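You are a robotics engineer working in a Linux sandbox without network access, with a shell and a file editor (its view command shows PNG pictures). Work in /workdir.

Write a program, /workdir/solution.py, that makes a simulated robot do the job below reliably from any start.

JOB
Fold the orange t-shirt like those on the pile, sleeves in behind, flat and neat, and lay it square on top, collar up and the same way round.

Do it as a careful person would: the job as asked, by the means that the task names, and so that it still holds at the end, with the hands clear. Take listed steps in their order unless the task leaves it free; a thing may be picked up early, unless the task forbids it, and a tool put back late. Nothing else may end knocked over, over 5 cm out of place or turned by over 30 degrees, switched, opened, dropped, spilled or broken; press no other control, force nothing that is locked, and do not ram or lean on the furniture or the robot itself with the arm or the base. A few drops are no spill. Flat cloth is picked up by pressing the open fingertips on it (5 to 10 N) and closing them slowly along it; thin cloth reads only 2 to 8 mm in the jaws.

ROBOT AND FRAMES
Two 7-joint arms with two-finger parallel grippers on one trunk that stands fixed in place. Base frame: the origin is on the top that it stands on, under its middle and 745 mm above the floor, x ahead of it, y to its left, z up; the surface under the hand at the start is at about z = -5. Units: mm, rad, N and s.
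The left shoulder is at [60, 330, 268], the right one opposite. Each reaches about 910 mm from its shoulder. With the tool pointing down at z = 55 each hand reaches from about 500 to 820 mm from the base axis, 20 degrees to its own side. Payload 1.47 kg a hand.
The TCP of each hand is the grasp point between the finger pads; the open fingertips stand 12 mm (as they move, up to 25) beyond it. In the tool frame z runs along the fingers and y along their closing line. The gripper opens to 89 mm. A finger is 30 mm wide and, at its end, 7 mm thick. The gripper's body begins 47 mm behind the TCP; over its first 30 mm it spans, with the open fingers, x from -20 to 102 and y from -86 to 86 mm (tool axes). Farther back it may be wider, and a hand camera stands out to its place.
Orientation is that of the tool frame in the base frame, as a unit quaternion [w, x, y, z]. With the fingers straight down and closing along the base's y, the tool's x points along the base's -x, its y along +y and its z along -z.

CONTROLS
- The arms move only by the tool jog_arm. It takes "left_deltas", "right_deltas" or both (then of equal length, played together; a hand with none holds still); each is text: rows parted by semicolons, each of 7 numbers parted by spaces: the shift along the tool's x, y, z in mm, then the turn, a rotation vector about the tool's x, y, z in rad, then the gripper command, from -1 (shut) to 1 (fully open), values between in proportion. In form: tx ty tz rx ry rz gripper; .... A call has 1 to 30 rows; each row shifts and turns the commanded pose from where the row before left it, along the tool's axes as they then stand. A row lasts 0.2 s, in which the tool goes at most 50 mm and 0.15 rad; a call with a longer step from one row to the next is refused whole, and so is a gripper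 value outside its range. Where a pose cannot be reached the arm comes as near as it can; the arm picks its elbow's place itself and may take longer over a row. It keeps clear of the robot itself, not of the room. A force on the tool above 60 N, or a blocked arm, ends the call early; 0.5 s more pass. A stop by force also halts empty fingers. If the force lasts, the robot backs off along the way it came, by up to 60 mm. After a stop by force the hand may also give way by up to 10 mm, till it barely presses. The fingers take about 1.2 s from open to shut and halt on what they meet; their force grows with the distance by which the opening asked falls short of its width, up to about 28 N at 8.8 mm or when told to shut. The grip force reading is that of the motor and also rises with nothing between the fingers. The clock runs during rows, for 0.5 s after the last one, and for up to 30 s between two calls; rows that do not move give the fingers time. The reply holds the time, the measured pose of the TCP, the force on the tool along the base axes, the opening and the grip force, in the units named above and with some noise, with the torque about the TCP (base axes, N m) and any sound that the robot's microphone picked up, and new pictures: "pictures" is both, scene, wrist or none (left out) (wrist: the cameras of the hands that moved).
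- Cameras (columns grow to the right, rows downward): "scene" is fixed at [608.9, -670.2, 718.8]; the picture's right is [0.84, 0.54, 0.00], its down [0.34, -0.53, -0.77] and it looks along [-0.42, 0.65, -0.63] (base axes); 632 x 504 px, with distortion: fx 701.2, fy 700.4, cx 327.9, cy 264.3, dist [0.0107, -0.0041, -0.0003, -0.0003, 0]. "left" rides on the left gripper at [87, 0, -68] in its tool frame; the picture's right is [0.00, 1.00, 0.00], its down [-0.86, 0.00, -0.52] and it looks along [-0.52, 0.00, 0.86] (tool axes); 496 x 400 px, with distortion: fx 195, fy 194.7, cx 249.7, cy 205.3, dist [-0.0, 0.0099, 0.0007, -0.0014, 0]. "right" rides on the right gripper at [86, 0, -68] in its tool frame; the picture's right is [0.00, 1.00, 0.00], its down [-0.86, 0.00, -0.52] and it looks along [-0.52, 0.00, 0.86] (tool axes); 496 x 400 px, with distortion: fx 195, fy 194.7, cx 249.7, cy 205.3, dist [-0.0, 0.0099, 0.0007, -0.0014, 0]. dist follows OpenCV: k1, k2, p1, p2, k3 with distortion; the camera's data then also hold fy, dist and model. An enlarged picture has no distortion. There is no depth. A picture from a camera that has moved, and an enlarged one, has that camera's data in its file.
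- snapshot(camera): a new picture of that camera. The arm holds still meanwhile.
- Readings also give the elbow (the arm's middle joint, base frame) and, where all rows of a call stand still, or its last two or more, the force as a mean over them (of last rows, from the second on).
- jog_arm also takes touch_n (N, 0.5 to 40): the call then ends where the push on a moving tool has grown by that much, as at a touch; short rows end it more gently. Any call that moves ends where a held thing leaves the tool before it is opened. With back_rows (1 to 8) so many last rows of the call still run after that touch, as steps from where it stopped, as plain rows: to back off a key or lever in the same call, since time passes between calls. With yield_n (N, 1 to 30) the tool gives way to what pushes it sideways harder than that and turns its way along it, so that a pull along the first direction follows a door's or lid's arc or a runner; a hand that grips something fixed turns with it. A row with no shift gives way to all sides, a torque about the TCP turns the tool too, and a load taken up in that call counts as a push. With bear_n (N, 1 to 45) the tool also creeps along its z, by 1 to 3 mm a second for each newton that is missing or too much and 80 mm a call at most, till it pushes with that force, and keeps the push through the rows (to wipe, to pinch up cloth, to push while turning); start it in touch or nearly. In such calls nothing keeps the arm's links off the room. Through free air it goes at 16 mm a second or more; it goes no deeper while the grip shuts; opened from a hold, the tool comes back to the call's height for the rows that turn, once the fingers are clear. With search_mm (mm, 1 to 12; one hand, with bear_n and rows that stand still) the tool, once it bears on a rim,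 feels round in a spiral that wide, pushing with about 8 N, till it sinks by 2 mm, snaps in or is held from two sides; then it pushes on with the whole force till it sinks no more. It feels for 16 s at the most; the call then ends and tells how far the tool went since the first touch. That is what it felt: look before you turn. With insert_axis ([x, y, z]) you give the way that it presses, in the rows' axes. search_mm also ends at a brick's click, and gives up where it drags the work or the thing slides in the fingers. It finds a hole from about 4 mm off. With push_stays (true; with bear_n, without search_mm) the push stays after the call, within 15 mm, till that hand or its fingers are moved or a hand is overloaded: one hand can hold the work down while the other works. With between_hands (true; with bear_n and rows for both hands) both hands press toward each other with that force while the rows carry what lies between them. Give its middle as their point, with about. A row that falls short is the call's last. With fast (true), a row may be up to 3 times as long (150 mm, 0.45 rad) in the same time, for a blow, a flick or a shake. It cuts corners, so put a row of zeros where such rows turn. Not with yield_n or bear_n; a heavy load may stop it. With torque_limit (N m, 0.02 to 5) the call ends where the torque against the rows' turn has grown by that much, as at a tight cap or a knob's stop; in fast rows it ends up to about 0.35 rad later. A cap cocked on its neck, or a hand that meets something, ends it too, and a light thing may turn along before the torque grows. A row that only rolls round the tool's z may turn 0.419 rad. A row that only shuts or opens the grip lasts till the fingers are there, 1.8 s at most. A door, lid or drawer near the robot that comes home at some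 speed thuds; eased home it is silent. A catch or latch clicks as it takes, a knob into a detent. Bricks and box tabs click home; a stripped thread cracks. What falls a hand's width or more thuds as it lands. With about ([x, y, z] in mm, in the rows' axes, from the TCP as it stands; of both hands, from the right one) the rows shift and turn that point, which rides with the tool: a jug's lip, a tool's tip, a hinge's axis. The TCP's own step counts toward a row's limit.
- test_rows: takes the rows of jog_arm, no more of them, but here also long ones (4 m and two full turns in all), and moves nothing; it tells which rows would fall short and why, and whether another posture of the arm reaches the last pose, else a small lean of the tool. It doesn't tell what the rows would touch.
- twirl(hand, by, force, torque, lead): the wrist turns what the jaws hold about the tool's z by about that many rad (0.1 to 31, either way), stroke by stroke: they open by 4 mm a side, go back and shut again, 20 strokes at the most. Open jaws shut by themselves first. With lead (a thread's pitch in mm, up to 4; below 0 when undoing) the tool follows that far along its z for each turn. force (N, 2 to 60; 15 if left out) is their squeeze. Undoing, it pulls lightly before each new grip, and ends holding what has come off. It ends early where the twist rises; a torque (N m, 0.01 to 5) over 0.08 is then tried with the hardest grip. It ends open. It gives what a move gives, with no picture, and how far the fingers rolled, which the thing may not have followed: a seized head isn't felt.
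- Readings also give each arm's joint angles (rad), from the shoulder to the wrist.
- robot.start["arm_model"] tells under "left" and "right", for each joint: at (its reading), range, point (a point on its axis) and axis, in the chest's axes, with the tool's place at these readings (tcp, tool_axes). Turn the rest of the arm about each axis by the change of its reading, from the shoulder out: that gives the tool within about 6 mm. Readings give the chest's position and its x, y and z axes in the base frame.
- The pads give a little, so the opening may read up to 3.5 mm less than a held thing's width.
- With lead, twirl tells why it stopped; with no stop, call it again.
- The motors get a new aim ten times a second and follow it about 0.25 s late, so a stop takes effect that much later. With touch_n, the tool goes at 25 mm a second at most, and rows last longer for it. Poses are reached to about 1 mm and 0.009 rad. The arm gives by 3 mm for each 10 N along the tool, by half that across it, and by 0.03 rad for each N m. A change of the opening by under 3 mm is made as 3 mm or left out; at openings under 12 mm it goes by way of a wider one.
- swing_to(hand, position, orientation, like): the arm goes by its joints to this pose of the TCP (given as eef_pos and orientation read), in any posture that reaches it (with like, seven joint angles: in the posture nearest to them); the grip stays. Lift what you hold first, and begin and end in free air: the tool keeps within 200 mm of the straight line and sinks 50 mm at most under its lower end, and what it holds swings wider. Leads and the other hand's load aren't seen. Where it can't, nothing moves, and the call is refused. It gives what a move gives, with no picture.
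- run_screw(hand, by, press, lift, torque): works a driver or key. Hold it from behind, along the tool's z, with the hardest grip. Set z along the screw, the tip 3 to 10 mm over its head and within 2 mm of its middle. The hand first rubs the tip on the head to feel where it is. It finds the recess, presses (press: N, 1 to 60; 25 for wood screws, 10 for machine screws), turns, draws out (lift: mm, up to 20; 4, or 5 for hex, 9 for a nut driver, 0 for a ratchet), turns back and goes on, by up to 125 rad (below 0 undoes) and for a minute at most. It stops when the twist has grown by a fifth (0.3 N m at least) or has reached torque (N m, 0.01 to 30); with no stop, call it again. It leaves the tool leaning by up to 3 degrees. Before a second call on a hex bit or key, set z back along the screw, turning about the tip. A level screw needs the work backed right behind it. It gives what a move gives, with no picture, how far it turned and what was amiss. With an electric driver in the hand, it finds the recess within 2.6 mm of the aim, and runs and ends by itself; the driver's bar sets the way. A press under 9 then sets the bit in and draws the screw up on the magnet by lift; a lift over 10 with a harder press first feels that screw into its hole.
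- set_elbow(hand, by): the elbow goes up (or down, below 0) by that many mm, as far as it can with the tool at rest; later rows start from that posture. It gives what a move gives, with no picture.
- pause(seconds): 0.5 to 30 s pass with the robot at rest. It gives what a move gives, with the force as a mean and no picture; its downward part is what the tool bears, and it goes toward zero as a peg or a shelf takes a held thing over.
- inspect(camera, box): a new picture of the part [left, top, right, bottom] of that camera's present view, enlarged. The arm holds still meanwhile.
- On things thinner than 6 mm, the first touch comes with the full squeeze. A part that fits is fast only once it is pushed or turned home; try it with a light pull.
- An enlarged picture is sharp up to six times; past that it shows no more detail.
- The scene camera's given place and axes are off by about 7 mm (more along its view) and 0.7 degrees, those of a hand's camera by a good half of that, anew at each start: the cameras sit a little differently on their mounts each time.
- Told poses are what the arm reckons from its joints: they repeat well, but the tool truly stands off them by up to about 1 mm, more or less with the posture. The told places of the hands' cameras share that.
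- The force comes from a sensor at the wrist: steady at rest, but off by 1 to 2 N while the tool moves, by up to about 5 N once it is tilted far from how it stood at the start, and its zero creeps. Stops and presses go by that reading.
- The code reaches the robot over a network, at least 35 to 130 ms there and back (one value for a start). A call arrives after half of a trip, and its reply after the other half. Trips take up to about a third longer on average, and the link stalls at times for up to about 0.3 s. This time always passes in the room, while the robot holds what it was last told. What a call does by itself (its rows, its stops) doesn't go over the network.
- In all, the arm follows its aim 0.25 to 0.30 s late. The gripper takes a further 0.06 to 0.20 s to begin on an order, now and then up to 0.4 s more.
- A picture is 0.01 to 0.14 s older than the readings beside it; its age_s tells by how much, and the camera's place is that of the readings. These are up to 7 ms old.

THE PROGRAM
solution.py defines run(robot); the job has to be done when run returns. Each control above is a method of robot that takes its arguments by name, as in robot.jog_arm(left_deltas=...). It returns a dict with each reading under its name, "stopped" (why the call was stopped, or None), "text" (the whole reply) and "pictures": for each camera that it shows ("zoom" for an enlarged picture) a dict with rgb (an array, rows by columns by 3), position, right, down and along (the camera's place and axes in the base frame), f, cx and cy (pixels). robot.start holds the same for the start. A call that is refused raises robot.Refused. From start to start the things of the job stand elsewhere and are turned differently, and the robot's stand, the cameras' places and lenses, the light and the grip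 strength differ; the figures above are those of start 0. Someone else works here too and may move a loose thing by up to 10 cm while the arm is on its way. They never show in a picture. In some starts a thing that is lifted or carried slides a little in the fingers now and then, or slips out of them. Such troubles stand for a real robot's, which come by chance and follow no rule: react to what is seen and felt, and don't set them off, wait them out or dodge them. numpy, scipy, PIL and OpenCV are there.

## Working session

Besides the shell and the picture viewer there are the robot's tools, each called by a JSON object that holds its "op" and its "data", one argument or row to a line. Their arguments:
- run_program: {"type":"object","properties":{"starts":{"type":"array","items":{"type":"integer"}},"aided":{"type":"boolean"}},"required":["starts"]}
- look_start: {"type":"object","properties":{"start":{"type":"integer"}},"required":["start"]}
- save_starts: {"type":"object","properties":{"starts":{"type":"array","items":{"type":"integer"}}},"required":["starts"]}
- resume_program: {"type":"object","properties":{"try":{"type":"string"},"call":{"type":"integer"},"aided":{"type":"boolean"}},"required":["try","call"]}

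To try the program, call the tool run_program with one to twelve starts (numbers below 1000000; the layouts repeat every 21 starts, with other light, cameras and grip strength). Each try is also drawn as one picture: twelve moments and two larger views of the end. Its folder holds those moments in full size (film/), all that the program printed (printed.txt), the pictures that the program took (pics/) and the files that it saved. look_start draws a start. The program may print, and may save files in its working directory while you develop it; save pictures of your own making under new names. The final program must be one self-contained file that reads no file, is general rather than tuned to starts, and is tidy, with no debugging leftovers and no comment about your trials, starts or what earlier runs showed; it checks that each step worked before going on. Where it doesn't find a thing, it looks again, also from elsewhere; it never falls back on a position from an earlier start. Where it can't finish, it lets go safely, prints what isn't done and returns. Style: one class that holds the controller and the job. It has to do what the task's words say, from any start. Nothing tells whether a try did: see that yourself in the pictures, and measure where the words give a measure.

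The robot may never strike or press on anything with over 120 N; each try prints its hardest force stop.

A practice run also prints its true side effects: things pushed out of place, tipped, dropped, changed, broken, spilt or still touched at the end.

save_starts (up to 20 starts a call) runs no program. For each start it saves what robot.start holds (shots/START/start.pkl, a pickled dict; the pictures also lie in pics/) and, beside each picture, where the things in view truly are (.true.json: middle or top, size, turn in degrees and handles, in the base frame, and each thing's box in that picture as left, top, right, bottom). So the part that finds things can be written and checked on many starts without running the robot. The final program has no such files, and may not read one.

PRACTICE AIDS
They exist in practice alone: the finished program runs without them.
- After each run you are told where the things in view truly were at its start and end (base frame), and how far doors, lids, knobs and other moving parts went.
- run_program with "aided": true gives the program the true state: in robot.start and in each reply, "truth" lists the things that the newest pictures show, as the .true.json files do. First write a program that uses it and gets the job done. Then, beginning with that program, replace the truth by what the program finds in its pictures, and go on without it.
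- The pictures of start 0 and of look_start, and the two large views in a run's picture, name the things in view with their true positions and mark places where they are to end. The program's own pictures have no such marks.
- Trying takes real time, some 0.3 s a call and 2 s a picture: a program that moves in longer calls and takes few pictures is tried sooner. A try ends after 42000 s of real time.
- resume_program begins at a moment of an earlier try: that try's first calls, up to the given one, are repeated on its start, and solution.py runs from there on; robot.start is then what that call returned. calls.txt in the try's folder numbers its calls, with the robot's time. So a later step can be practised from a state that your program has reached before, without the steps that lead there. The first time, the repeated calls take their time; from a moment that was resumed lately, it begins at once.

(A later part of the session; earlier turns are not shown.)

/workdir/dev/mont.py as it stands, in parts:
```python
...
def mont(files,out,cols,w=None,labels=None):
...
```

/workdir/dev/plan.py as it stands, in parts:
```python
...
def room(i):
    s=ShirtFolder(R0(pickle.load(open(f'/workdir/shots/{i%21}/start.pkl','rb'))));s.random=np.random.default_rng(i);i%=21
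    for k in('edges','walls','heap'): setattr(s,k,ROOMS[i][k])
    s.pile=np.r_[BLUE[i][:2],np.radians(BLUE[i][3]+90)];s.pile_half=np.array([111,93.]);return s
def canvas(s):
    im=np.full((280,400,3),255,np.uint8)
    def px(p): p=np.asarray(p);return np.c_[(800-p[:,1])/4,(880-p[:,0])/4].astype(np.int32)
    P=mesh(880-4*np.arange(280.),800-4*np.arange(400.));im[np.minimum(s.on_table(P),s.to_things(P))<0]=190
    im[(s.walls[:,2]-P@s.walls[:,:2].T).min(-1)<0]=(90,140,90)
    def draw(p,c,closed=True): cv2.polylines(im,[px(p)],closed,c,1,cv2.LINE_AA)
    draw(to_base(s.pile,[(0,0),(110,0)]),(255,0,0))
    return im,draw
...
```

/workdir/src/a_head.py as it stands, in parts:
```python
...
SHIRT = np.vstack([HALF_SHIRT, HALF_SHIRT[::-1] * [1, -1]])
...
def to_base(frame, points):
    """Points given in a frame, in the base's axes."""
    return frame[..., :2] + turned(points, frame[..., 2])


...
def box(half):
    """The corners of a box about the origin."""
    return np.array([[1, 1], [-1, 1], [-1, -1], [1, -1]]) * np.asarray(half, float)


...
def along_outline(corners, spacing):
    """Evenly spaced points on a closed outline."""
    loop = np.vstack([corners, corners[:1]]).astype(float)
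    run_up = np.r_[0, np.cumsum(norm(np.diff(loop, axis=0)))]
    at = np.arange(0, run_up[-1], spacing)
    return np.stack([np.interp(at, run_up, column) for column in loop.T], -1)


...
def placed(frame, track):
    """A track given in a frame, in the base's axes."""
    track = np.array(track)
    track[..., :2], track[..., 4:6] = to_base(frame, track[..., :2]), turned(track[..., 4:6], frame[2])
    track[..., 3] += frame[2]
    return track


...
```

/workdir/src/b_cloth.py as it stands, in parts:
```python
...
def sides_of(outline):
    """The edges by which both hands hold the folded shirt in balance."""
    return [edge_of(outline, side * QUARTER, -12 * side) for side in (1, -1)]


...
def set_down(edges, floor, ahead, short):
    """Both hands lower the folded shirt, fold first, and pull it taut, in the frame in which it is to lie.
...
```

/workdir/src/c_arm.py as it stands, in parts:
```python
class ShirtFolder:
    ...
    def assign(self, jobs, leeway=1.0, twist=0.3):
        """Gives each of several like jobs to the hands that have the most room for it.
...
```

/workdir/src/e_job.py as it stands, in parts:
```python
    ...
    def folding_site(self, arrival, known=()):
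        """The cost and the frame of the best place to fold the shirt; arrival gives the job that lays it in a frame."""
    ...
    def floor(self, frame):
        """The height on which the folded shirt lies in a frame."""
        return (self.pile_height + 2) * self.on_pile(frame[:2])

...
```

View /workdir/dev/m.png

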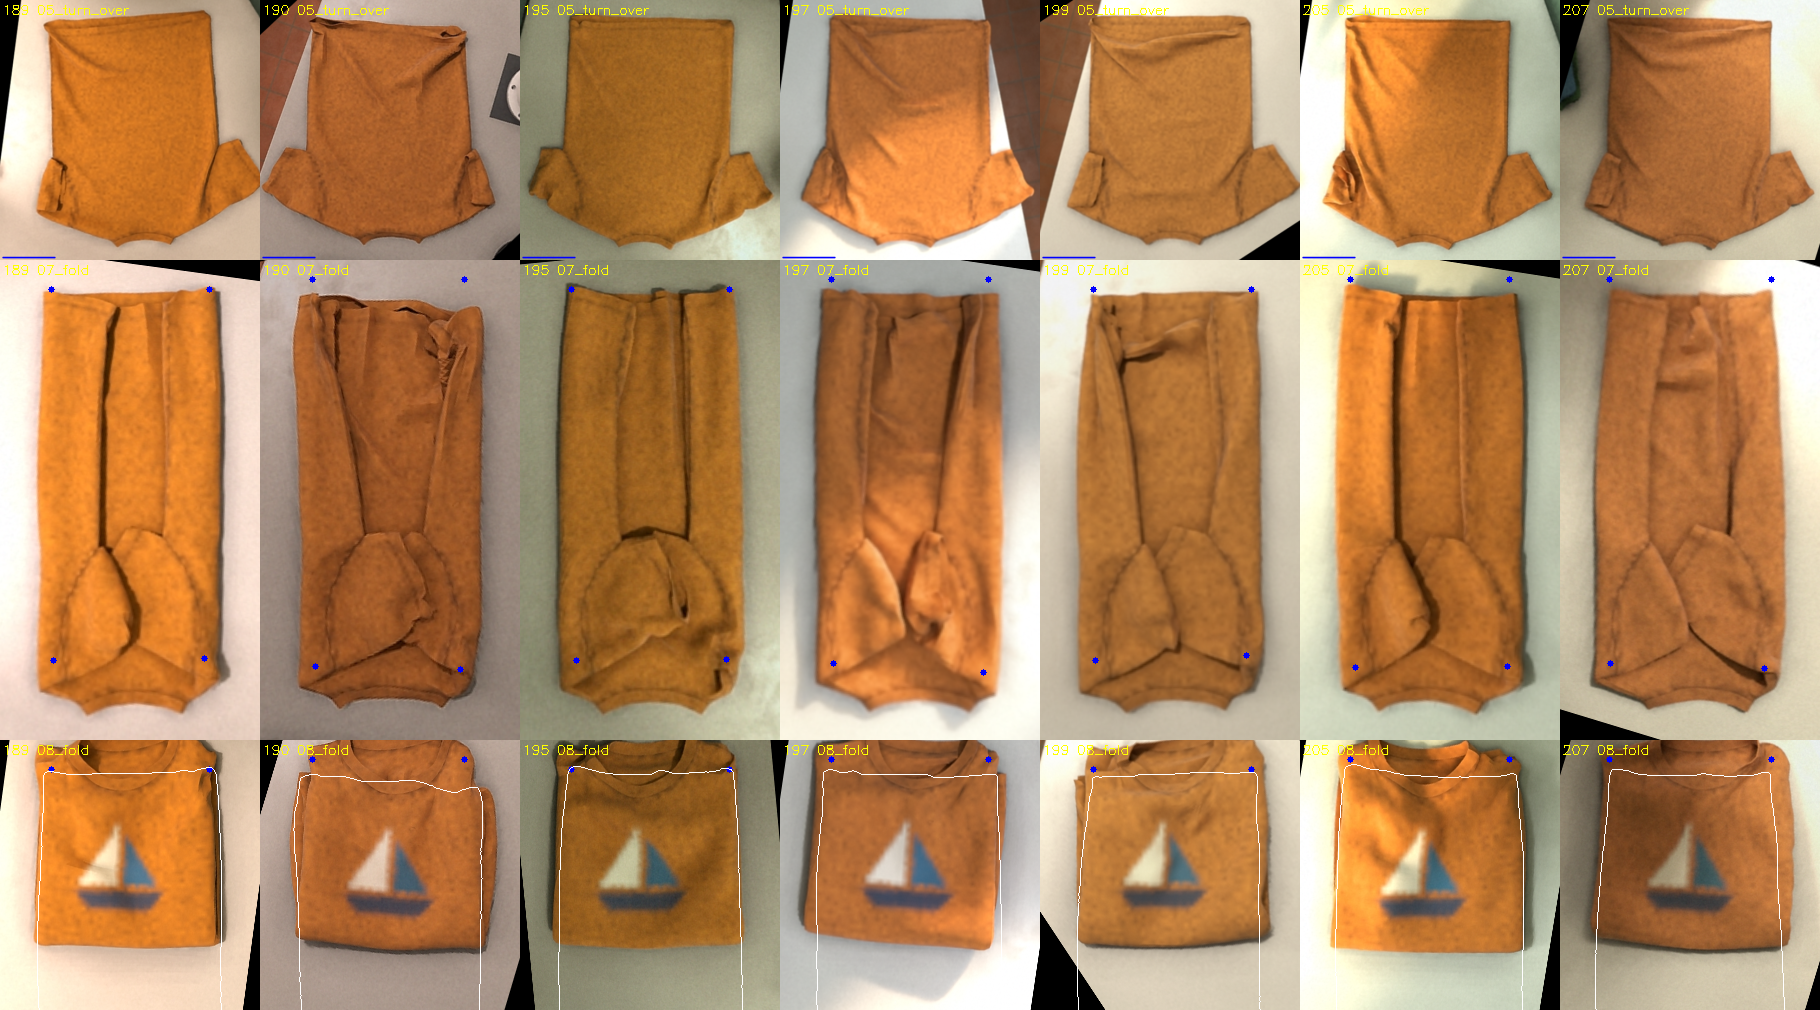

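```bash
cd /workdir && cat dev/why.py dev/lib.py | head -70; cat > /tmp/np.py <<'E'
import sys;sys.path.insert(0,'/workdir/dev')
from plan import *
def one(i):
    s=room(i);im,draw=canvas(s);s.landing=[0,0]
    edges = sides_of(along_outline(box(s.pile_half), 10));P0=s.pile.copy();out=[]
    for off in [(0,0),(50,0),(100,0),(-50,0),(0,50),(0,100),(0,140),(0,-50),(0,-100)]:
        s.pile=np.r_[to_base(P0,off),P0[2]]
        p=s.assign([placed(s.pile,set_down(edges,s.floor(s.pile),0,0))],3,.05)[0];out.append(f"{off}:{p[1]:.0f}/{p[0]:.0f}")
        if off==(0,0) and p[0]<25: break
    s.pile=P0+(0,5000,0);s.carries=lambda p,o:[(0,)]*len(p)
    c,F=s.folding_site(lay_by_hem);draw(to_base(F,SHIRT),(0,120,255))
    print(i,P0.round(1),f'free site {c:.0f}',*out,flush=True);return im
import multiprocessing as mp
L=range(20);mont(mp.Pool(2).map(one,L,1),'/workdir/dev/m.png',5,labels=list(map(str,L)))
E
python3 /tmp/np.py
```

```text
import textwrap
_src=open('/workdir/src/c_arm.py').read()
_b=textwrap.dedent(_src[_src.index("    def body("):_src.index("    def sweep(")])
_b=_b[:_b.index("    return centres,")].replace("def body","def body_terms")+"    return centres,[g-RADII for g in gaps],np.concatenate([200*np.minimum(joints-self.model_range[hand,:,0],self.model_range[hand,:,1]-joints)-16,60*joints[...,5:6]+9],-1)\n"
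exec(_b)
def why(s,tr):
    hands=np.array(list(tr));job=np.stack(list(tr.values()),1);got={}
    def body(h,j,o): got['t']=body_terms(s,h,j,o);got['q']=j;return got['t'][0],np.full(j.shape[:-1],999.)
    s.body=body;_,lean=s.sweep(hands,job);del s.body;ln=norm(s.lean(hands,job)-job)
    c,gaps,lim=got['t'];T=len(c);o=[]
    for n,g in zip(['table','pile','own','other','foot','bracket','mast']+['wall']*len(s.walls)+['lim','lock','lean','edge'],gaps+[lim,np.where(lean<lim.min(-1)-.1,lean,99)[...,None],(35-35*(ln/(np.where(np.minimum.accumulate(job[...,6])>0,.17,.55)+.25*(len(job)<30)))**1.5)[...,None],(s.on_table(job[...,:2])+job[...,2])[...,None]]):
        for i,h in enumerate(hands):
            t,b=np.unravel_index(g[:,i].argmin(),g[:,i].shape);o.append((g[:,i].min(),f"{'LR'[h]}:{n}{b}@{t}/{T}"))
    if len(hands)==2:
        g=norm(c[:,0,:,None]-c[:,1,None])-RADII[:,None]-RADII;k=np.unravel_index(g.argmin(),g.shape);o.append((g.min(),f"arms{k[1]}-{k[2]}@{k[0]}/{T}"))
        o.append((s.to_stands(np.linspace(job[:,0,:2],job[:,1,:2],7)).min()+25,'cloth'))
    return " ".join(f"{n}={v:.0f}" for v,n in sorted(o)[:4] if v<20)
import sys,glob,pickle,time,json;sys.path.insert(0,'/workdir/dev')
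from mont import mont
import numpy as np,cv2
exec("".join(open(f).read() for f in sorted(glob.glob('/workdir/src/[a-y]_*.py'))))
np.set_printoptions(precision=2,suppress=True,linewidth=170)
def survey(i): return pickle.load(open(glob.glob(f'/workdir/runs/02[01]_start{i}/survey.pkl')[0],'rb'))
class R0:
    class Refused(Exception): pass
    def __init__(s,st): s.start=st
BLUE={0:(241,-515,27,-67),1:(278,181,30,96),2:(429,-591,22,-36),3:(309,326,31,117),4:(256,-481,23,-92),5:(474,326,30,53),6:(487,-557,27,-73),7:(462,403,30,84),8:(317,396,26,100),9:(277,-471,30,-102),10:(300,305,24,130),11:(349,539,29,96),12:(238,121,28,92),13:(351,439,22,99),14:(394,403,24,75),15:(443,-270,31,-24),16:(62,-570,25,-103),17:(369,-346,23,-97),18:(178,-85,22,-98),19:(286,157,27,116)}
0 [ 241.  -515.     0.4] free site 38 (0, 0):27/8
1 [278.  181.    3.2] free site 91 (0, 0):24/4
3 [309.  326.    3.6] free site 101 (0, 0):24/3
2 [ 429.  -591.     0.9] free site 67 (0, 0):-39/284 (50, 0):-30/213 (100, 0):15/13 (-50, 0):-39/282 (0, 50):-9/81 (0, 100):17/6 (0, 140):-39/287 (0, -50):-39/282 (0, -100):-39/282
4 [ 256. -481.   -0.] free site 26 (0, 0):22/2
5 [474.  326.    2.5] free site 84 (0, 0):28/0
6 [ 487.  -557.     0.3] free site 83 (0, 0):-32/230 (50, 0):-38/278 (100, 0):-39/282 (-50, 0):-39/288 (0, 50):21/1 (0, 100):29/0 (0, 140):31/0 (0, -50):-39/282 (0, -100):-39/281
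7 [462. 403.   3.] free site 80 (0, 0):31/0
8 [317.  396.    3.3] free site 88 (0, 0):30/0
9 [ 277.  -471.    -0.2] free site 35 (0, 0):26/1
10 [300.  305.    3.8] free site 90 (0, 0):24/2
11 [349.  539.    3.2] free site 78 (0, 0):20/1
12 [238.  121.    3.2] free site 116 (0, 0):22/7
13 [351.  439.    3.3] free site 87 (0, 0):31/0
14 [394.  403.    2.9] free site 136 (0, 0):31/0
15 [ 443.  -270.     1.2] free site 70 (0, 0):30/0
17 [ 369.  -346.    -0.1] free site 31 (0, 0):31/0
16 [  62.  -570.    -0.2] free site 63 (0, 0):-16/172 (50, 0):4/55 (100, 0):9/32 (-50, 0):-28/222 (0, 50):-28/254 (0, 100):-18/161 (0, 140):-39/323 (0, -50):-39/311 (0, -100):-63/504
18 [178.  -85.   -0.1] free site 43 (0, 0):19/24
19 [286.  157.    3.6] free site 106 (0, 0):23/8
```

View /workdir/dev/m.png

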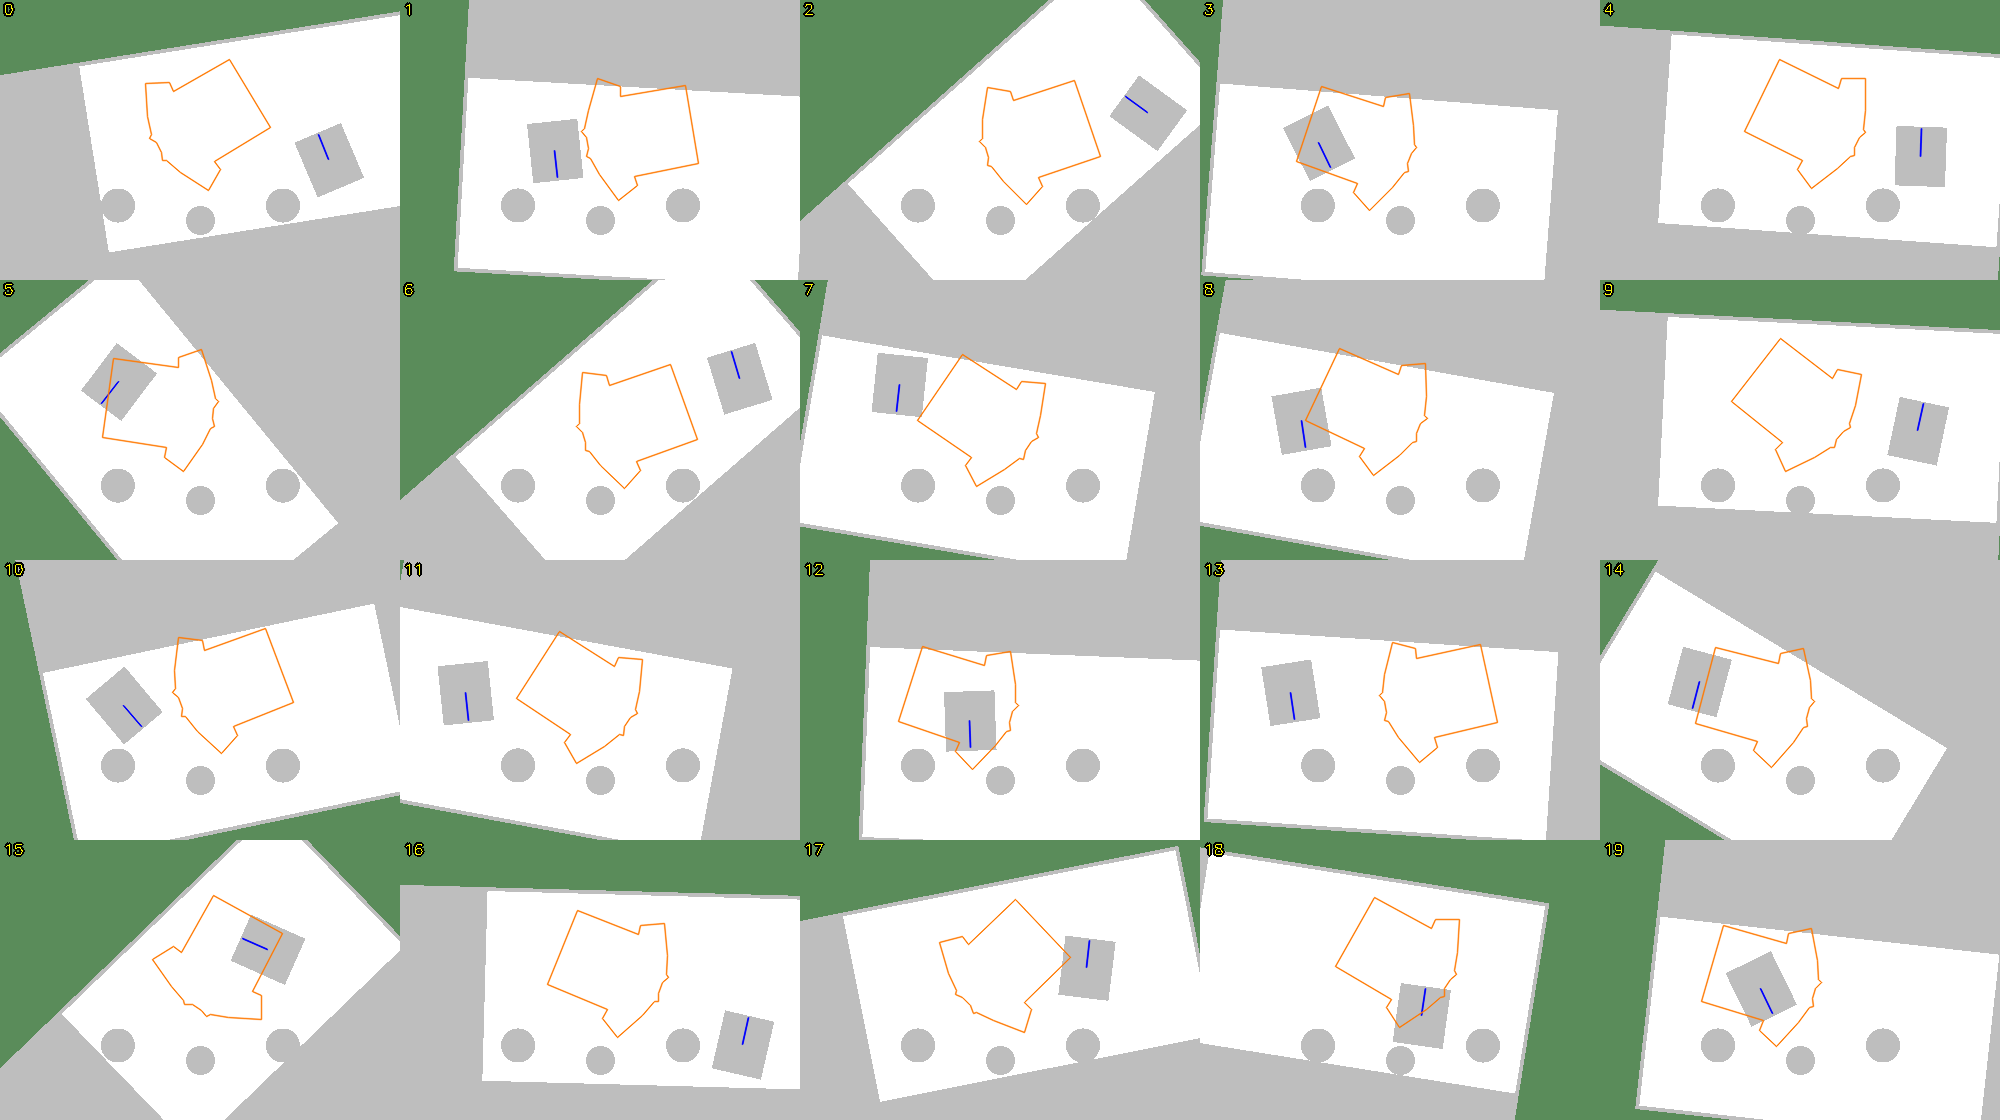

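```bash
cd /workdir && awk '/#78 /,/#131 /' runs/068_start191/log.txt | cut -c1-260 | awk '{k=$0; sub(/^#[0-9]+ \[[^]]*\]/,"",k); if(k!=p) print; p=k}' | head -60; echo; grep -h REFUSED runs/06*/log.txt | sed 's/^#[0-9]* \[[^]]*\]//' | sed 's/[0-9.]\+/N/g' | sort | uniq -c | sort -rn | head; for d in runs/068*; do echo -n "$(grep -c REFUSED $d/log.txt) "; done; cat dev/mock.py dev/dry.py
```

```text
#78 [1723s t=None] LOOK 07_fold z=-9.5 own=[[614, -202, 5], [606, -249, 7], [309, -91, 4], [282, -160, 17]] neck=[209, -103, -7] open=0.54 top=32.0
#78 [1723s t=None] LIES 2 True miss=11 sur=10 up=False [ 618.52 -225.14    2.86]
#78 [1724s t=None] HOLD room=11 cost=21 1:[204.0, -183.0] yaw=-1.9 tilt=0.15,0.40 j3=1.0 0:[249.0, -38.0] yaw=1.4 tilt=0.10,0.30 j3=-0.1
#79 [1725s t=270.9]   move<settle<approach<reach_for<reach_for  233 202 576 o=24.3 F=0 -0 -0 q=0.6 -0.5 0.0 1.4 0.0 2.2 0.7 | 353 -119 485 o=49.9 F=-0 0 0 q=0.7 -0.3 0.0 1.6 -0.1 1.8 1.2
#80 [1726s t=270.9] REFUSED swing_to it found no way there; nothing moved
#81 [1728s t=273.6]   swing<swing<approach<reach_for<reach_for  233 202 576 o=24.3 F=0 -0 0 q=0.6 -0.5 0.0 1.4 0.0 2.2 0.7 | 203 -186 275 o=49.9 F=-1 0 0 q=-0.4 -1.4 0.5 2.6 0.6 1.9 1.7
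#81 [1728s t=273.6] POSTURE off by 0.46 wanted [-0.4 -1.   1.   2.5  0.8  1.4  1.8]
#82 [1728s t=273.6] REFUSED swing_to it found no way there; nothing moved
#83 [1730s t=276.0]   swing<swing<approach<reach_for<reach_for  233 202 576 o=24.3 F=0 -0 0 q=0.6 -0.5 0.0 1.4 0.0 2.2 0.7 | 356 -121 486 o=49.9 F=-1 1 0 q=0.6 -0.3 0.0 1.6 0.0 1.8 1.1
#84 [1730s t=276.0] REFUSED swing_to it found no way there; nothing moved
#85 [1731s t=276.9]   swing<swing<approach<reach_for<reach_for  233 202 576 o=24.3 F=0 -0 -0 q=0.6 -0.5 0.0 1.4 0.0 2.2 0.7 | 356 -121 486 o=49.9 F=-0 0 0 q=0.6 -0.3 0.0 1.6 0.0 1.8 1.1
#86 [1731s t=276.9] REFUSED swing_to it found no way there; nothing moved
#87 [1732s t=278.4]   swing<swing<approach<reach_for<reach_for  232 202 576 o=24.3 F=0 -0 0 q=0.6 -0.5 0.0 1.4 0.0 2.2 0.7 | 232 -202 576 o=49.9 F=0 0 -0 q=0.6 -0.5 0.0 1.4 0.0 2.2 1.6
#88 [1732s t=278.4] REFUSED swing_to it found no way there; nothing moved
#89 [1733s t=279.9]   swing<swing<approach<reach_for<reach_for  233 201 576 o=24.3 F=0 -0 -0 q=0.6 -0.5 0.0 1.4 0.0 2.2 0.7 | 274 -313 576 o=49.9 F=-1 0 0 q=0.1 -0.5 -0.0 1.4 0.0 2.2 1.6
#90 [1734s t=279.9] REFUSED swing_to it found no way there; nothing moved
#91 [1735s t=281.5]   swing<swing<approach<reach_for<reach_for  232 201 576 o=24.3 F=0 -0 -0 q=0.6 -0.5 0.0 1.4 0.0 2.2 0.7 | 251 -430 576 o=49.9 F=-0 0 0 q=-0.5 -0.5 -0.0 1.4 0.0 2.2 1.6
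#92 [1735s t=281.5] REFUSED swing_to it found no way there; nothing moved
#93 [1736s t=283.1]   swing<swing<approach<reach_for<reach_for  232 201 576 o=24.3 F=0 -0 -0 q=0.6 -0.5 0.0 1.4 0.0 2.2 0.7 | 169 -516 576 o=49.9 F=-1 1 -0 q=-1.0 -0.5 -0.0 1.4 -0.0 2.2 1.6
#94 [1736s t=283.1] REFUSED swing_to it found no way there; nothing moved
#95 [1739s t=286.4]   swing<swing<approach<reach_for<reach_for  232 201 576 o=24.3 F=0 -0 -0 q=0.6 -0.5 0.0 1.4 0.0 2.2 0.7 | 138 -129 576 o=49.9 F=-0 0 0 q=1.1 -0.5 0.0 1.4 0.0 2.2 1.6
#96 [1739s t=286.4] REFUSED swing_to it found no way there; nothing moved
#97 [1739s t=287.4]   swing<swing<approach<reach_for<reach_for  232 201 576 o=24.3 F=0 -0 -0 q=0.6 -0.5 0.0 1.4 0.0 2.2 0.7 | 138 -129 576 o=49.9 F=-1 0 0 q=1.1 -0.5 0.0 1.4 0.0 2.2 1.6
#98 [1740s t=287.4] REFUSED swing_to it found no way there; nothing moved
#99 [1741s t=289.6]   swing<swing<approach<reach_for<reach_for  232 201 576 o=24.3 F=0 -0 -0 q=0.6 -0.5 0.0 1.4 0.0 2.2 0.7 | 352 -119 485 o=49.9 F=-0 1 0 q=0.7 -0.3 0.1 1.6 -0.1 1.8 1.2
#100 [1741s t=289.6] REFUSED swing_to it found no way there; nothing moved
#101 [1743s t=291.8]   swing<swing<approach<reach_for<reach_for  232 202 576 o=24.3 F=0 -0 -0 q=0.6 -0.5 0.0 1.4 0.0 2.2 0.7 | 203 -185 275 o=49.9 F=-0 0 0 q=-0.4 -1.4 0.5 2.6 0.6 1.9 1.7
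#101 [1743s t=291.8] POSTURE off by 0.45 wanted [-0.4 -1.   1.   2.5  0.8  1.4  1.8]
#102 [1743s t=291.8] REFUSED swing_to it found no way there; nothing moved
#103 [1745s t=294.0]   swing<swing<approach<reach_for<reach_for  232 202 576 o=24.3 F=0 -0 -0 q=0.6 -0.5 0.0 1.4 0.0 2.2 0.7 | 356 -121 485 o=49.9 F=-1 0 0 q=0.6 -0.3 0.0 1.6 0.0 1.8 1.1
#104 [1745s t=294.0] REFUSED swing_to it found no way there; nothing moved
#105 [1746s t=295.7]   swing<swing<approach<reach_for<reach_for  232 201 576 o=24.3 F=0 -0 -0 q=0.6 -0.5 0.0 1.4 0.0 2.2 0.7 | 356 -122 486 o=49.9 F=-1 0 0 q=0.6 -0.3 0.0 1.6 0.0 1.8 1.1
#106 [1747s t=295.7] REFUSED swing_to it found no way there; nothing moved
#107 [1748s t=297.2]   swing<swing<approach<reach_for<reach_for  232 201 576 o=24.3 F=0 -0 -0 q=0.6 -0.5 0.0 1.4 0.0 2.2 0.7 | 232 -202 577 o=49.9 F=-1 0 0 q=0.6 -0.5 0.0 1.4 0.0 2.2 1.6
#108 [1748s t=297.2] REFUSED swing_to it found no way there; nothing moved
#109 [1749s t=298.9]   swing<swing<approach<reach_for<reach_for  233 201 576 o=24.3 F=0 -0 -0 q=0.6 -0.5 0.0 1.4 0.0 2.2 0.7 | 274 -313 576 o=49.9 F=-1 0 0 q=0.1 -0.5 0.0 1.4 -0.0 2.2 1.6
#110 [1749s t=298.9] REFUSED swing_to it found no way there; nothing moved
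#111 [1750s t=300.4]   swing<swing<approach<reach_for<reach_for  233 201 576 o=24.3 F=0 -0 -0 q=0.6 -0.5 0.0 1.4 0.0 2.2 0.7 | 251 -430 576 o=49.9 F=-0 0 0 q=-0.5 -0.5 -0.0 1.4 0.0 2.2 1.6
#112 [1751s t=300.4] REFUSED swing_to it found no way there; nothing moved
#113 [1752s t=301.9]   swing<swing<approach<reach_for<reach_for  232 201 576 o=24.3 F=0 -0 -0 q=0.6 -0.5 0.0 1.4 0.0 2.2 0.7 | 168 -516 576 o=49.9 F=-0 0 0 q=-1.0 -0.5 -0.0 1.4 -0.0 2.2 1.6
#114 [1752s t=301.9] REFUSED swing_to it found no way there; nothing moved
#115 [1753s t=303.7]   swing<swing<approach<reach_for<reach_for  232 201 576 o=24.3 F=0 -0 -0 q=0.6 -0.5 0.0 1.4 0.0 2.2 0.7 | 53 -545 576 o=49.9 F=-0 0 0 q=-1.6 -0.5 -0.0 1.4 -0.0 2.2 1.6
#116 [1753s t=303.7] REFUSED swing_to it found no way there; nothing moved
#117 [1756s t=306.6]   swing<swing<approach<reach_for<reach_for  249 -35 116 o=24.3 F=0 -0 -0 q=1.2 -0.1 -0.1 2.5 0.1 0.6 2.5 | 54 -545 576 o=49.9 F=0 0 0 q=-1.6 -0.5 -0.0 1.4 -0.0 2.2 1.6
#118 [1756s t=306.6] REFUSED swing_to it found no way there; nothing moved
#119 [1757s t=308.2]   swing<swing<approach<reach_for<reach_for  249 -35 116 o=24.0 F=1 -0 -0 q=1.2 -0.1 -0.1 2.5 0.1 0.6 2.5 | 169 -515 576 o=49.9 F=-0 0 0 q=-1.0 -0.5 -0.0 1.4 -0.0 2.2 1.6
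#120 [1757s t=308.2] REFUSED swing_to it found no way there; nothing moved
#120 [1757s t=308.2] TROUBLE fold_once: there is no free way for the arms
#121 [1758s t=309.5]   move<try_move<let_go  249 -35 116 o=40.0 F=1 -0 -0 q=1.2 -0.1 -0.1 2.5 0.1 0.6 2.5 | 169 -515 576 o=49.9 F=-1 0 0 q=-1.0 -0.5 -0.0 1.4 -0.0 2.2 1.6
#122 [1759s t=310.3]   move<try_move<let_go  249 -35 156 o=40.0 F=1 -0 -0 q=1.2 -0.2 -0.1 2.5 0.1 0.8 2.5 | 169 -515 576 o=49.9 F=-1 0 0 q=-1.0 -0.5 -0.0 1.4 -0.0 2.2 1.6
#123 [1762s t=313.6]   swing<swing<approach<look<look  249 -35 156 o=40.3 F=1 -0 -0 q=1.2 -0.2 -0.1 2.5 0.1 0.8 2.5 | 576 -123 416 o=49.9 F=-0 0 0 q=0.4 0.4 -0.0 1.0 0.0 1.8 2.5
#124 [1764s t=315.5]   swing<swing<approach<look<look  249 -38 436 o=40.0 F=0 -0 -0 q=1.1 -0.2 -0.0 1.6 -0.0 1.7 2.5 | 576 -124 416 o=49.9 F=-0 0 0 q=0.4 0.4 -0.0 1.0 0.0 1.8 2.5
#124 [1764s t=315.5] POSTURE off by 0.10 wanted [ 1.2 -0.2 -0.1  1.6 -0.   1.7  2.6]
#125 [1765s t=316.9]   move<settle<approach<look<look  249 -38 436 o=40.0 F=0 -0 -0 q=1.1 -0.2 -0.0 1.6 -0.0 1.7 2.5 | 576 -124 416 o=88.8 F=-0 0 0 q=0.4 0.4 -0.0 1.0 0.0 1.8 2.5
#126 [1765s t=None] LOOK 08_fold z=-9.5 own=[[614, -202, 5], [606, -249, 7], [309, -91, 4], [282, -160, 17]] neck=[209, -103, -7] open=0.54 top=32.0
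#127 [1767s t=318.9]   swing<swing<approach<look<look  249 -38 436 o=40.0 F=0 -0 -0 q=1.1 -0.2 -0.0 1.6 -0.0 1.7 2.5 | 488 -93 486 o=88.8 F=-1 0 -0 q=0.4 0.2 0.1 1.0 -0.0 1.9 2.1
#128 [1768s t=None] LOOK 09_fold z=-9.5 own=[[614, -202, 5], [606, -249, 7], [309, -91, 4], [282, -160, 17]] neck=[209, -103, -7] open=0.54 top=32.0
#129 [1771s t=321.6]   swing<swing<approach<look<look  232 202 576 o=40.0 F=1 -0 -0 q=0.6 -0.5 0.0 1.4 0.0 2.2 1.6 | 488 -93 486 o=88.8 F=-0 0 0 q=0.4 0.2 0.1 1.0 -0.0 1.9 2.1
#130 [1771s t=322.8]   swing<swing<approach<look<look  232 201 576 o=40.0 F=1 -0 -0 q=0.6 -0.5 0.0 1.4 0.0 2.2 1.6 | 439 -98 484 o=88.8 F=0 0 -0 q=0.7 0.2 0.0 1.0 -0.3 2.1 2.2
#131 [1772s t=None] LOOK 10_fold z=-9.5 own=[[614, -202, 5], [606, -249, 7], [309, -91, 4], [282, -160, 17]] neck=[209, -103, -7] open=0.54 top=32.0

    459  REFUSED swing_to it found no way there; nothing moved
0 0 42 0 0 0 0 0 0 0 0 0 """dry run: kinematic stand-in that returns canned pictures"""
import sys,os,pickle,json,copy,runpy,numpy as np
from scipy.spatial.transform import Rotation as Rot
sys.path.insert(0,'/workdir/dev')
import base
class Mock:
    class Refused(Exception): pass
    def __init__(s,n):
        s.start=pickle.load(open(f'/workdir/shots/{n%21}/start.pkl','rb'))
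        s.start['truth']=json.load(open(f'/workdir/shots/{n%21}/pics/000_scene.true.json'))['things']
        s.st=copy.deepcopy(s.start)
        base.truth(s.st)['own_corners']=[[470,100,0],[400,140,0],[400,-100,290],[400,-200,0]] if n<21 else [[470,100,0],[400,140,0],[420,160,0],[400,-200,0]]
        s.k={h:base.Kin(s.start['arm_model'][h],np.array(s.start['chest position'])) for h in base.HANDS};s.q={h:np.array(s.start[h+'_joint angles']) for h in base.HANDS};s.n=0;s.path=[]
    def check(s,poses):
        for h,(p,R) in poses.items():
            s.q[h],e=s.k[h].ik(p,R,s.q[h],1.0);s.st[h+'_joint angles']=list(s.q[h])
            if e>0.01 and s.warn!=(s.n,h): s.warn=(s.n,h);print('call',s.n,h,'unreachable',p.round(),s.q[h].round(2))
        s.path.append([s.n,*s.q['left'],*s.q['right'],s.st['left_opening'],s.st['right_opening']])
    warn=None
    def R(s,h): q=s.st[h+'_orientation'];return Rot.from_quat([*q[1:],q[0]]).as_matrix()
    def set(s,h,p,R):
        q=Rot.from_matrix(R).as_quat();s.st[h+'_orientation']=[q[3],*q[:3]];s.st[h+'_eef_pos']=list(map(float,p))
        pic=s.st['pictures'][h];pic['position']=p+R@[87,0,-68];pic['right']=R[:,1];pic['down']=R@[-.857,0,-.515];pic['along']=R@[-.515,0,.857]
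    def out(s): return copy.deepcopy(s.st)
    def fake(s,own,neck): t=base.truth(s.st);t['own_corners']=own;t['neck']=neck
    def jog_arm(s,**k):
        s.n+=1;tr={}
        for h in('left','right'):
            if h+'_deltas' in k:
                p,R=np.array(s.st[h+'_eef_pos']),s.R(h);rows=k[h+'_deltas'].split(';');assert len(rows)<=30
                for r in rows:
                    v=np.array(r.split(),float);m=3 if k.get('fast') else 1
                    assert np.linalg.norm(v[:3])<=50*m and abs(v[6])<=1,v
                    assert np.linalg.norm(v[3:6])<=.15*m or (np.abs(v[[0,1,2,3,4]]).max()==0 and abs(v[5])<.419),v
                    p=p+R@v[:3];R=R@Rot.from_rotvec(v[3:6]).as_matrix();tr.setdefault(h,[]).append((p,R))
                s.set(h,p,R);s.st[h+'_opening']=max(4.5,(v[6]+1)*44.5)
        for i in range(len(rows)): s.check({h:t[i] for h,t in tr.items()})
        s.st['t']=round(s.st['t']+.5+.2*len(rows),1);return s.out()
    def swing_to(s,hand,position,orientation,like=None):
        s.n+=1
        for q in np.linspace(s.q[hand],like,20): s.q[hand]=q;s.check({})
        s.check({hand:(np.array(position),Rot.from_quat([*orientation[1:],orientation[0]]).as_matrix())});s.st['t']=round(s.st['t']+2,1)
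        s.set(hand,np.array(position),Rot.from_quat([*orientation[1:],orientation[0]]).as_matrix());return s.out()
    def snapshot(s,camera): return s.out()
    def pause(s,seconds): return s.out()
    def inspect(s,camera,box): o=s.out();o['pictures']['zoom']=o['pictures'][camera];return o
if __name__=='__main__':
    for n in sys.argv[1:]:
        os.makedirs(f'/tmp/mock/start{n}',exist_ok=True);os.chdir(f'/tmp/mock/start{n}')
        m=Mock(int(n));runpy.run_path('/workdir/solution.py')['run'](m);print(n,'ok',m.st['t'])
"""dry run of the job's motions with ideal cloth"""
import sys,os;os.environ['OMP_NUM_THREADS']=os.environ['OPENBLAS_NUM_THREADS']='1';sys.path.insert(0,'/workdir/dev')
from lib import *
import mock,traceback
exec(open('/workdir/solution.py').read())
ROOMS=pickle.load(open('/workdir/runs/rooms.pkl','rb'))
exec(open('/workdir/dev/why.py').read())
class Dry(Exp):
    def reach_for(s,plan):
        if plan[0]>25: s.robot.log('WHY '+sys._getframe(2).f_code.co_name+' '+why(s,plan[2]))
        s.drawn.append((s.shirt,plan[2]))
        return super().reach_for(plan)
    def approach(s,tracks):
        try: super().approach(tracks)
        except RuntimeError as e:
            L=e.__traceback__.tb_next.tb_frame.f_locals;P=L['postures'];n=L['count']
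            print(s.i,'NOWAY final',*[f.round() for f in L['final']]);d=dijkstra(L['costs'],indices=0)[:-1].reshape(n,n);print(' reach',np.isfinite(d).any(1)*1,np.isfinite(d).any(0)*1)
            for h in HANDS:
                print(' ',h,P[h][0],P[h][1],s.body(h,P[h],40)[1].round())
                r=s.swing_rooms(h,P).min(0);print('   from',r[0,:,0].round(),'to goal',r[:,1].max(-1).round())
            raise SystemError
    def survey(s):
        super().survey()
        return [(h,r['pictures'][NAMES[h]]) for r in survey(s.i) for h in HANDS]
    def read_room(s,shots):
        for k in('edges','walls','pile','pile_half'): setattr(s,k,ROOMS[s.i][k])
        for k in('mount','white'): setattr(s,k,np.array([ROOMS[s.i][k][h] for h in NAMES]))
        s.fake=ROOMS[s.i]['heap'];s.up=False
    def move(s,tracks,**k):
        if 'touch_n' in k:
            (h,t),=tracks.items();t[0][2]=0 if t[0][2]<0 else 40;super().move(tracks);raise RuntimeError('touch')
        super().move(tracks,**k)
    def look(s,places,height=4):
        fr=sys._getframe(2);who=fr.f_code.co_name;L=fr.f_locals;P=np.r_[BLUE[s.i][:2],np.radians(BLUE[s.i][3]+90)]
        if who=='trail_out': s.fake=to_base(s.lastsite,[(0,0),(60,-30),(300,-40),(470,0),(300,50),(60,90),(60,30)])
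        elif who=='free_hem': s.fake=to_base(L['site'],[(0,159),(0,-159),(240,-160),(290,-230),(290,230),(240,160)]);s.up=True
        elif who=='turn_over': s.fake=to_base(L['site'],SHIRT[::-1]);s.up=s.up!=L['flip']
        elif who=='fold': s.fake=places;s.up=L['folds']==2
        elif who=='line_up': s.fake=to_base(L['stage'],box((109,90)))
        elif who=='stack' and sys._getframe(1).f_code.co_name=='see_shirt': s.fake=to_base(L['goal'],box((109,90)))
        def warmth(shots,centre,half,height):
            cells=centre+mesh(*[np.linspace(-half,half,500)]*2);w=np.zeros((500,500),np.float32)
            def fill(p,v): cv2.fillPoly(w,[((p-centre+half)*499/2/half).round().astype(np.int32)[:,::-1]],v)
            fill(to_base(P,[(107,87),(-107,87),(-107,-87),(107,-87),(107,-45),(95,0),(107,45)]),-.6);fill(s.fake,1)
            if s.up: fill(centroid(s.fake)+box((20,20)),0)
            return cells,w
        s.warmth=warmth;out=ShirtFolder.look(s,places,height);del s.warmth;return out
def one(n):
    os.makedirs(f'/tmp/mock/start{n}',exist_ok=True);os.chdir(f'/tmp/mock/start{n}')
    m=mock.Mock(n);m.nw=8;s=Dry(Tap(m));s.i=n%21;s.vary(n);s.drawn=[];t0=time.time()
    try: s.do_job()
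    except SystemError: pass
    P=np.array(m.path);B=[s.body(h,P[:,1+7*h:8+7*h],P[:,15+h]) for h in HANDS];r=np.array([B[0][1],B[1][1],room_between(B[0][0],B[1][0])])
    print(n,'t',m.st['t'],'calls',m.n,'cpu',round(time.time()-t0),'rooms',*[l.split('room=')[1].split()[0]+'/'+l.split('cost=')[1].split()[0] for l in open('log.txt') if 'HOLD' in l],'sites',*[l.split('cost=')[1].split()[0] for l in open('log.txt') if 'SITE' in l],'least',r.min(1).round(),P[r.argmin(1),0],flush=True)
    im=np.full((280,400,3),255,np.uint8)
    def px(p): p=np.asarray(p);return np.c_[(800-p[:,1])/4,(880-p[:,0])/4].astype(np.int32)
    P=mesh(880-4*np.arange(280.),800-4*np.arange(400.));im[np.minimum(s.on_table(P),s.to_things(P))<0]=190
    im[(s.walls[:,2]-P@s.walls[:,:2].T).min(-1)<0]=(90,140,90)
    def draw(p,c,closed=True): cv2.polylines(im,[px(p)],closed,c,1,cv2.LINE_AA)
    draw(to_base(s.pile,[(0,0),(110,0)]),(255,0,0))
    for k,(o,t) in enumerate(s.drawn):
        if k<3 or k in(len(s.drawn)-1,len(s.drawn)-4): draw(o,[(0,0,0),(200,200,0),(200,0,200),(0,120,255)][min(k,3)])
    for h,t in (t if s.drawn else {}).items():
        draw(t,(0,160,0),False)
    return im
if __name__=='__main__':
    import multiprocessing as mp
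    L=list(map(int,sys.argv[1:])) or range(20)
    mont(mp.Pool(2).map(one,L,1),'/workdir/dev/m.png',5,labels=list(map(str,L)))
```

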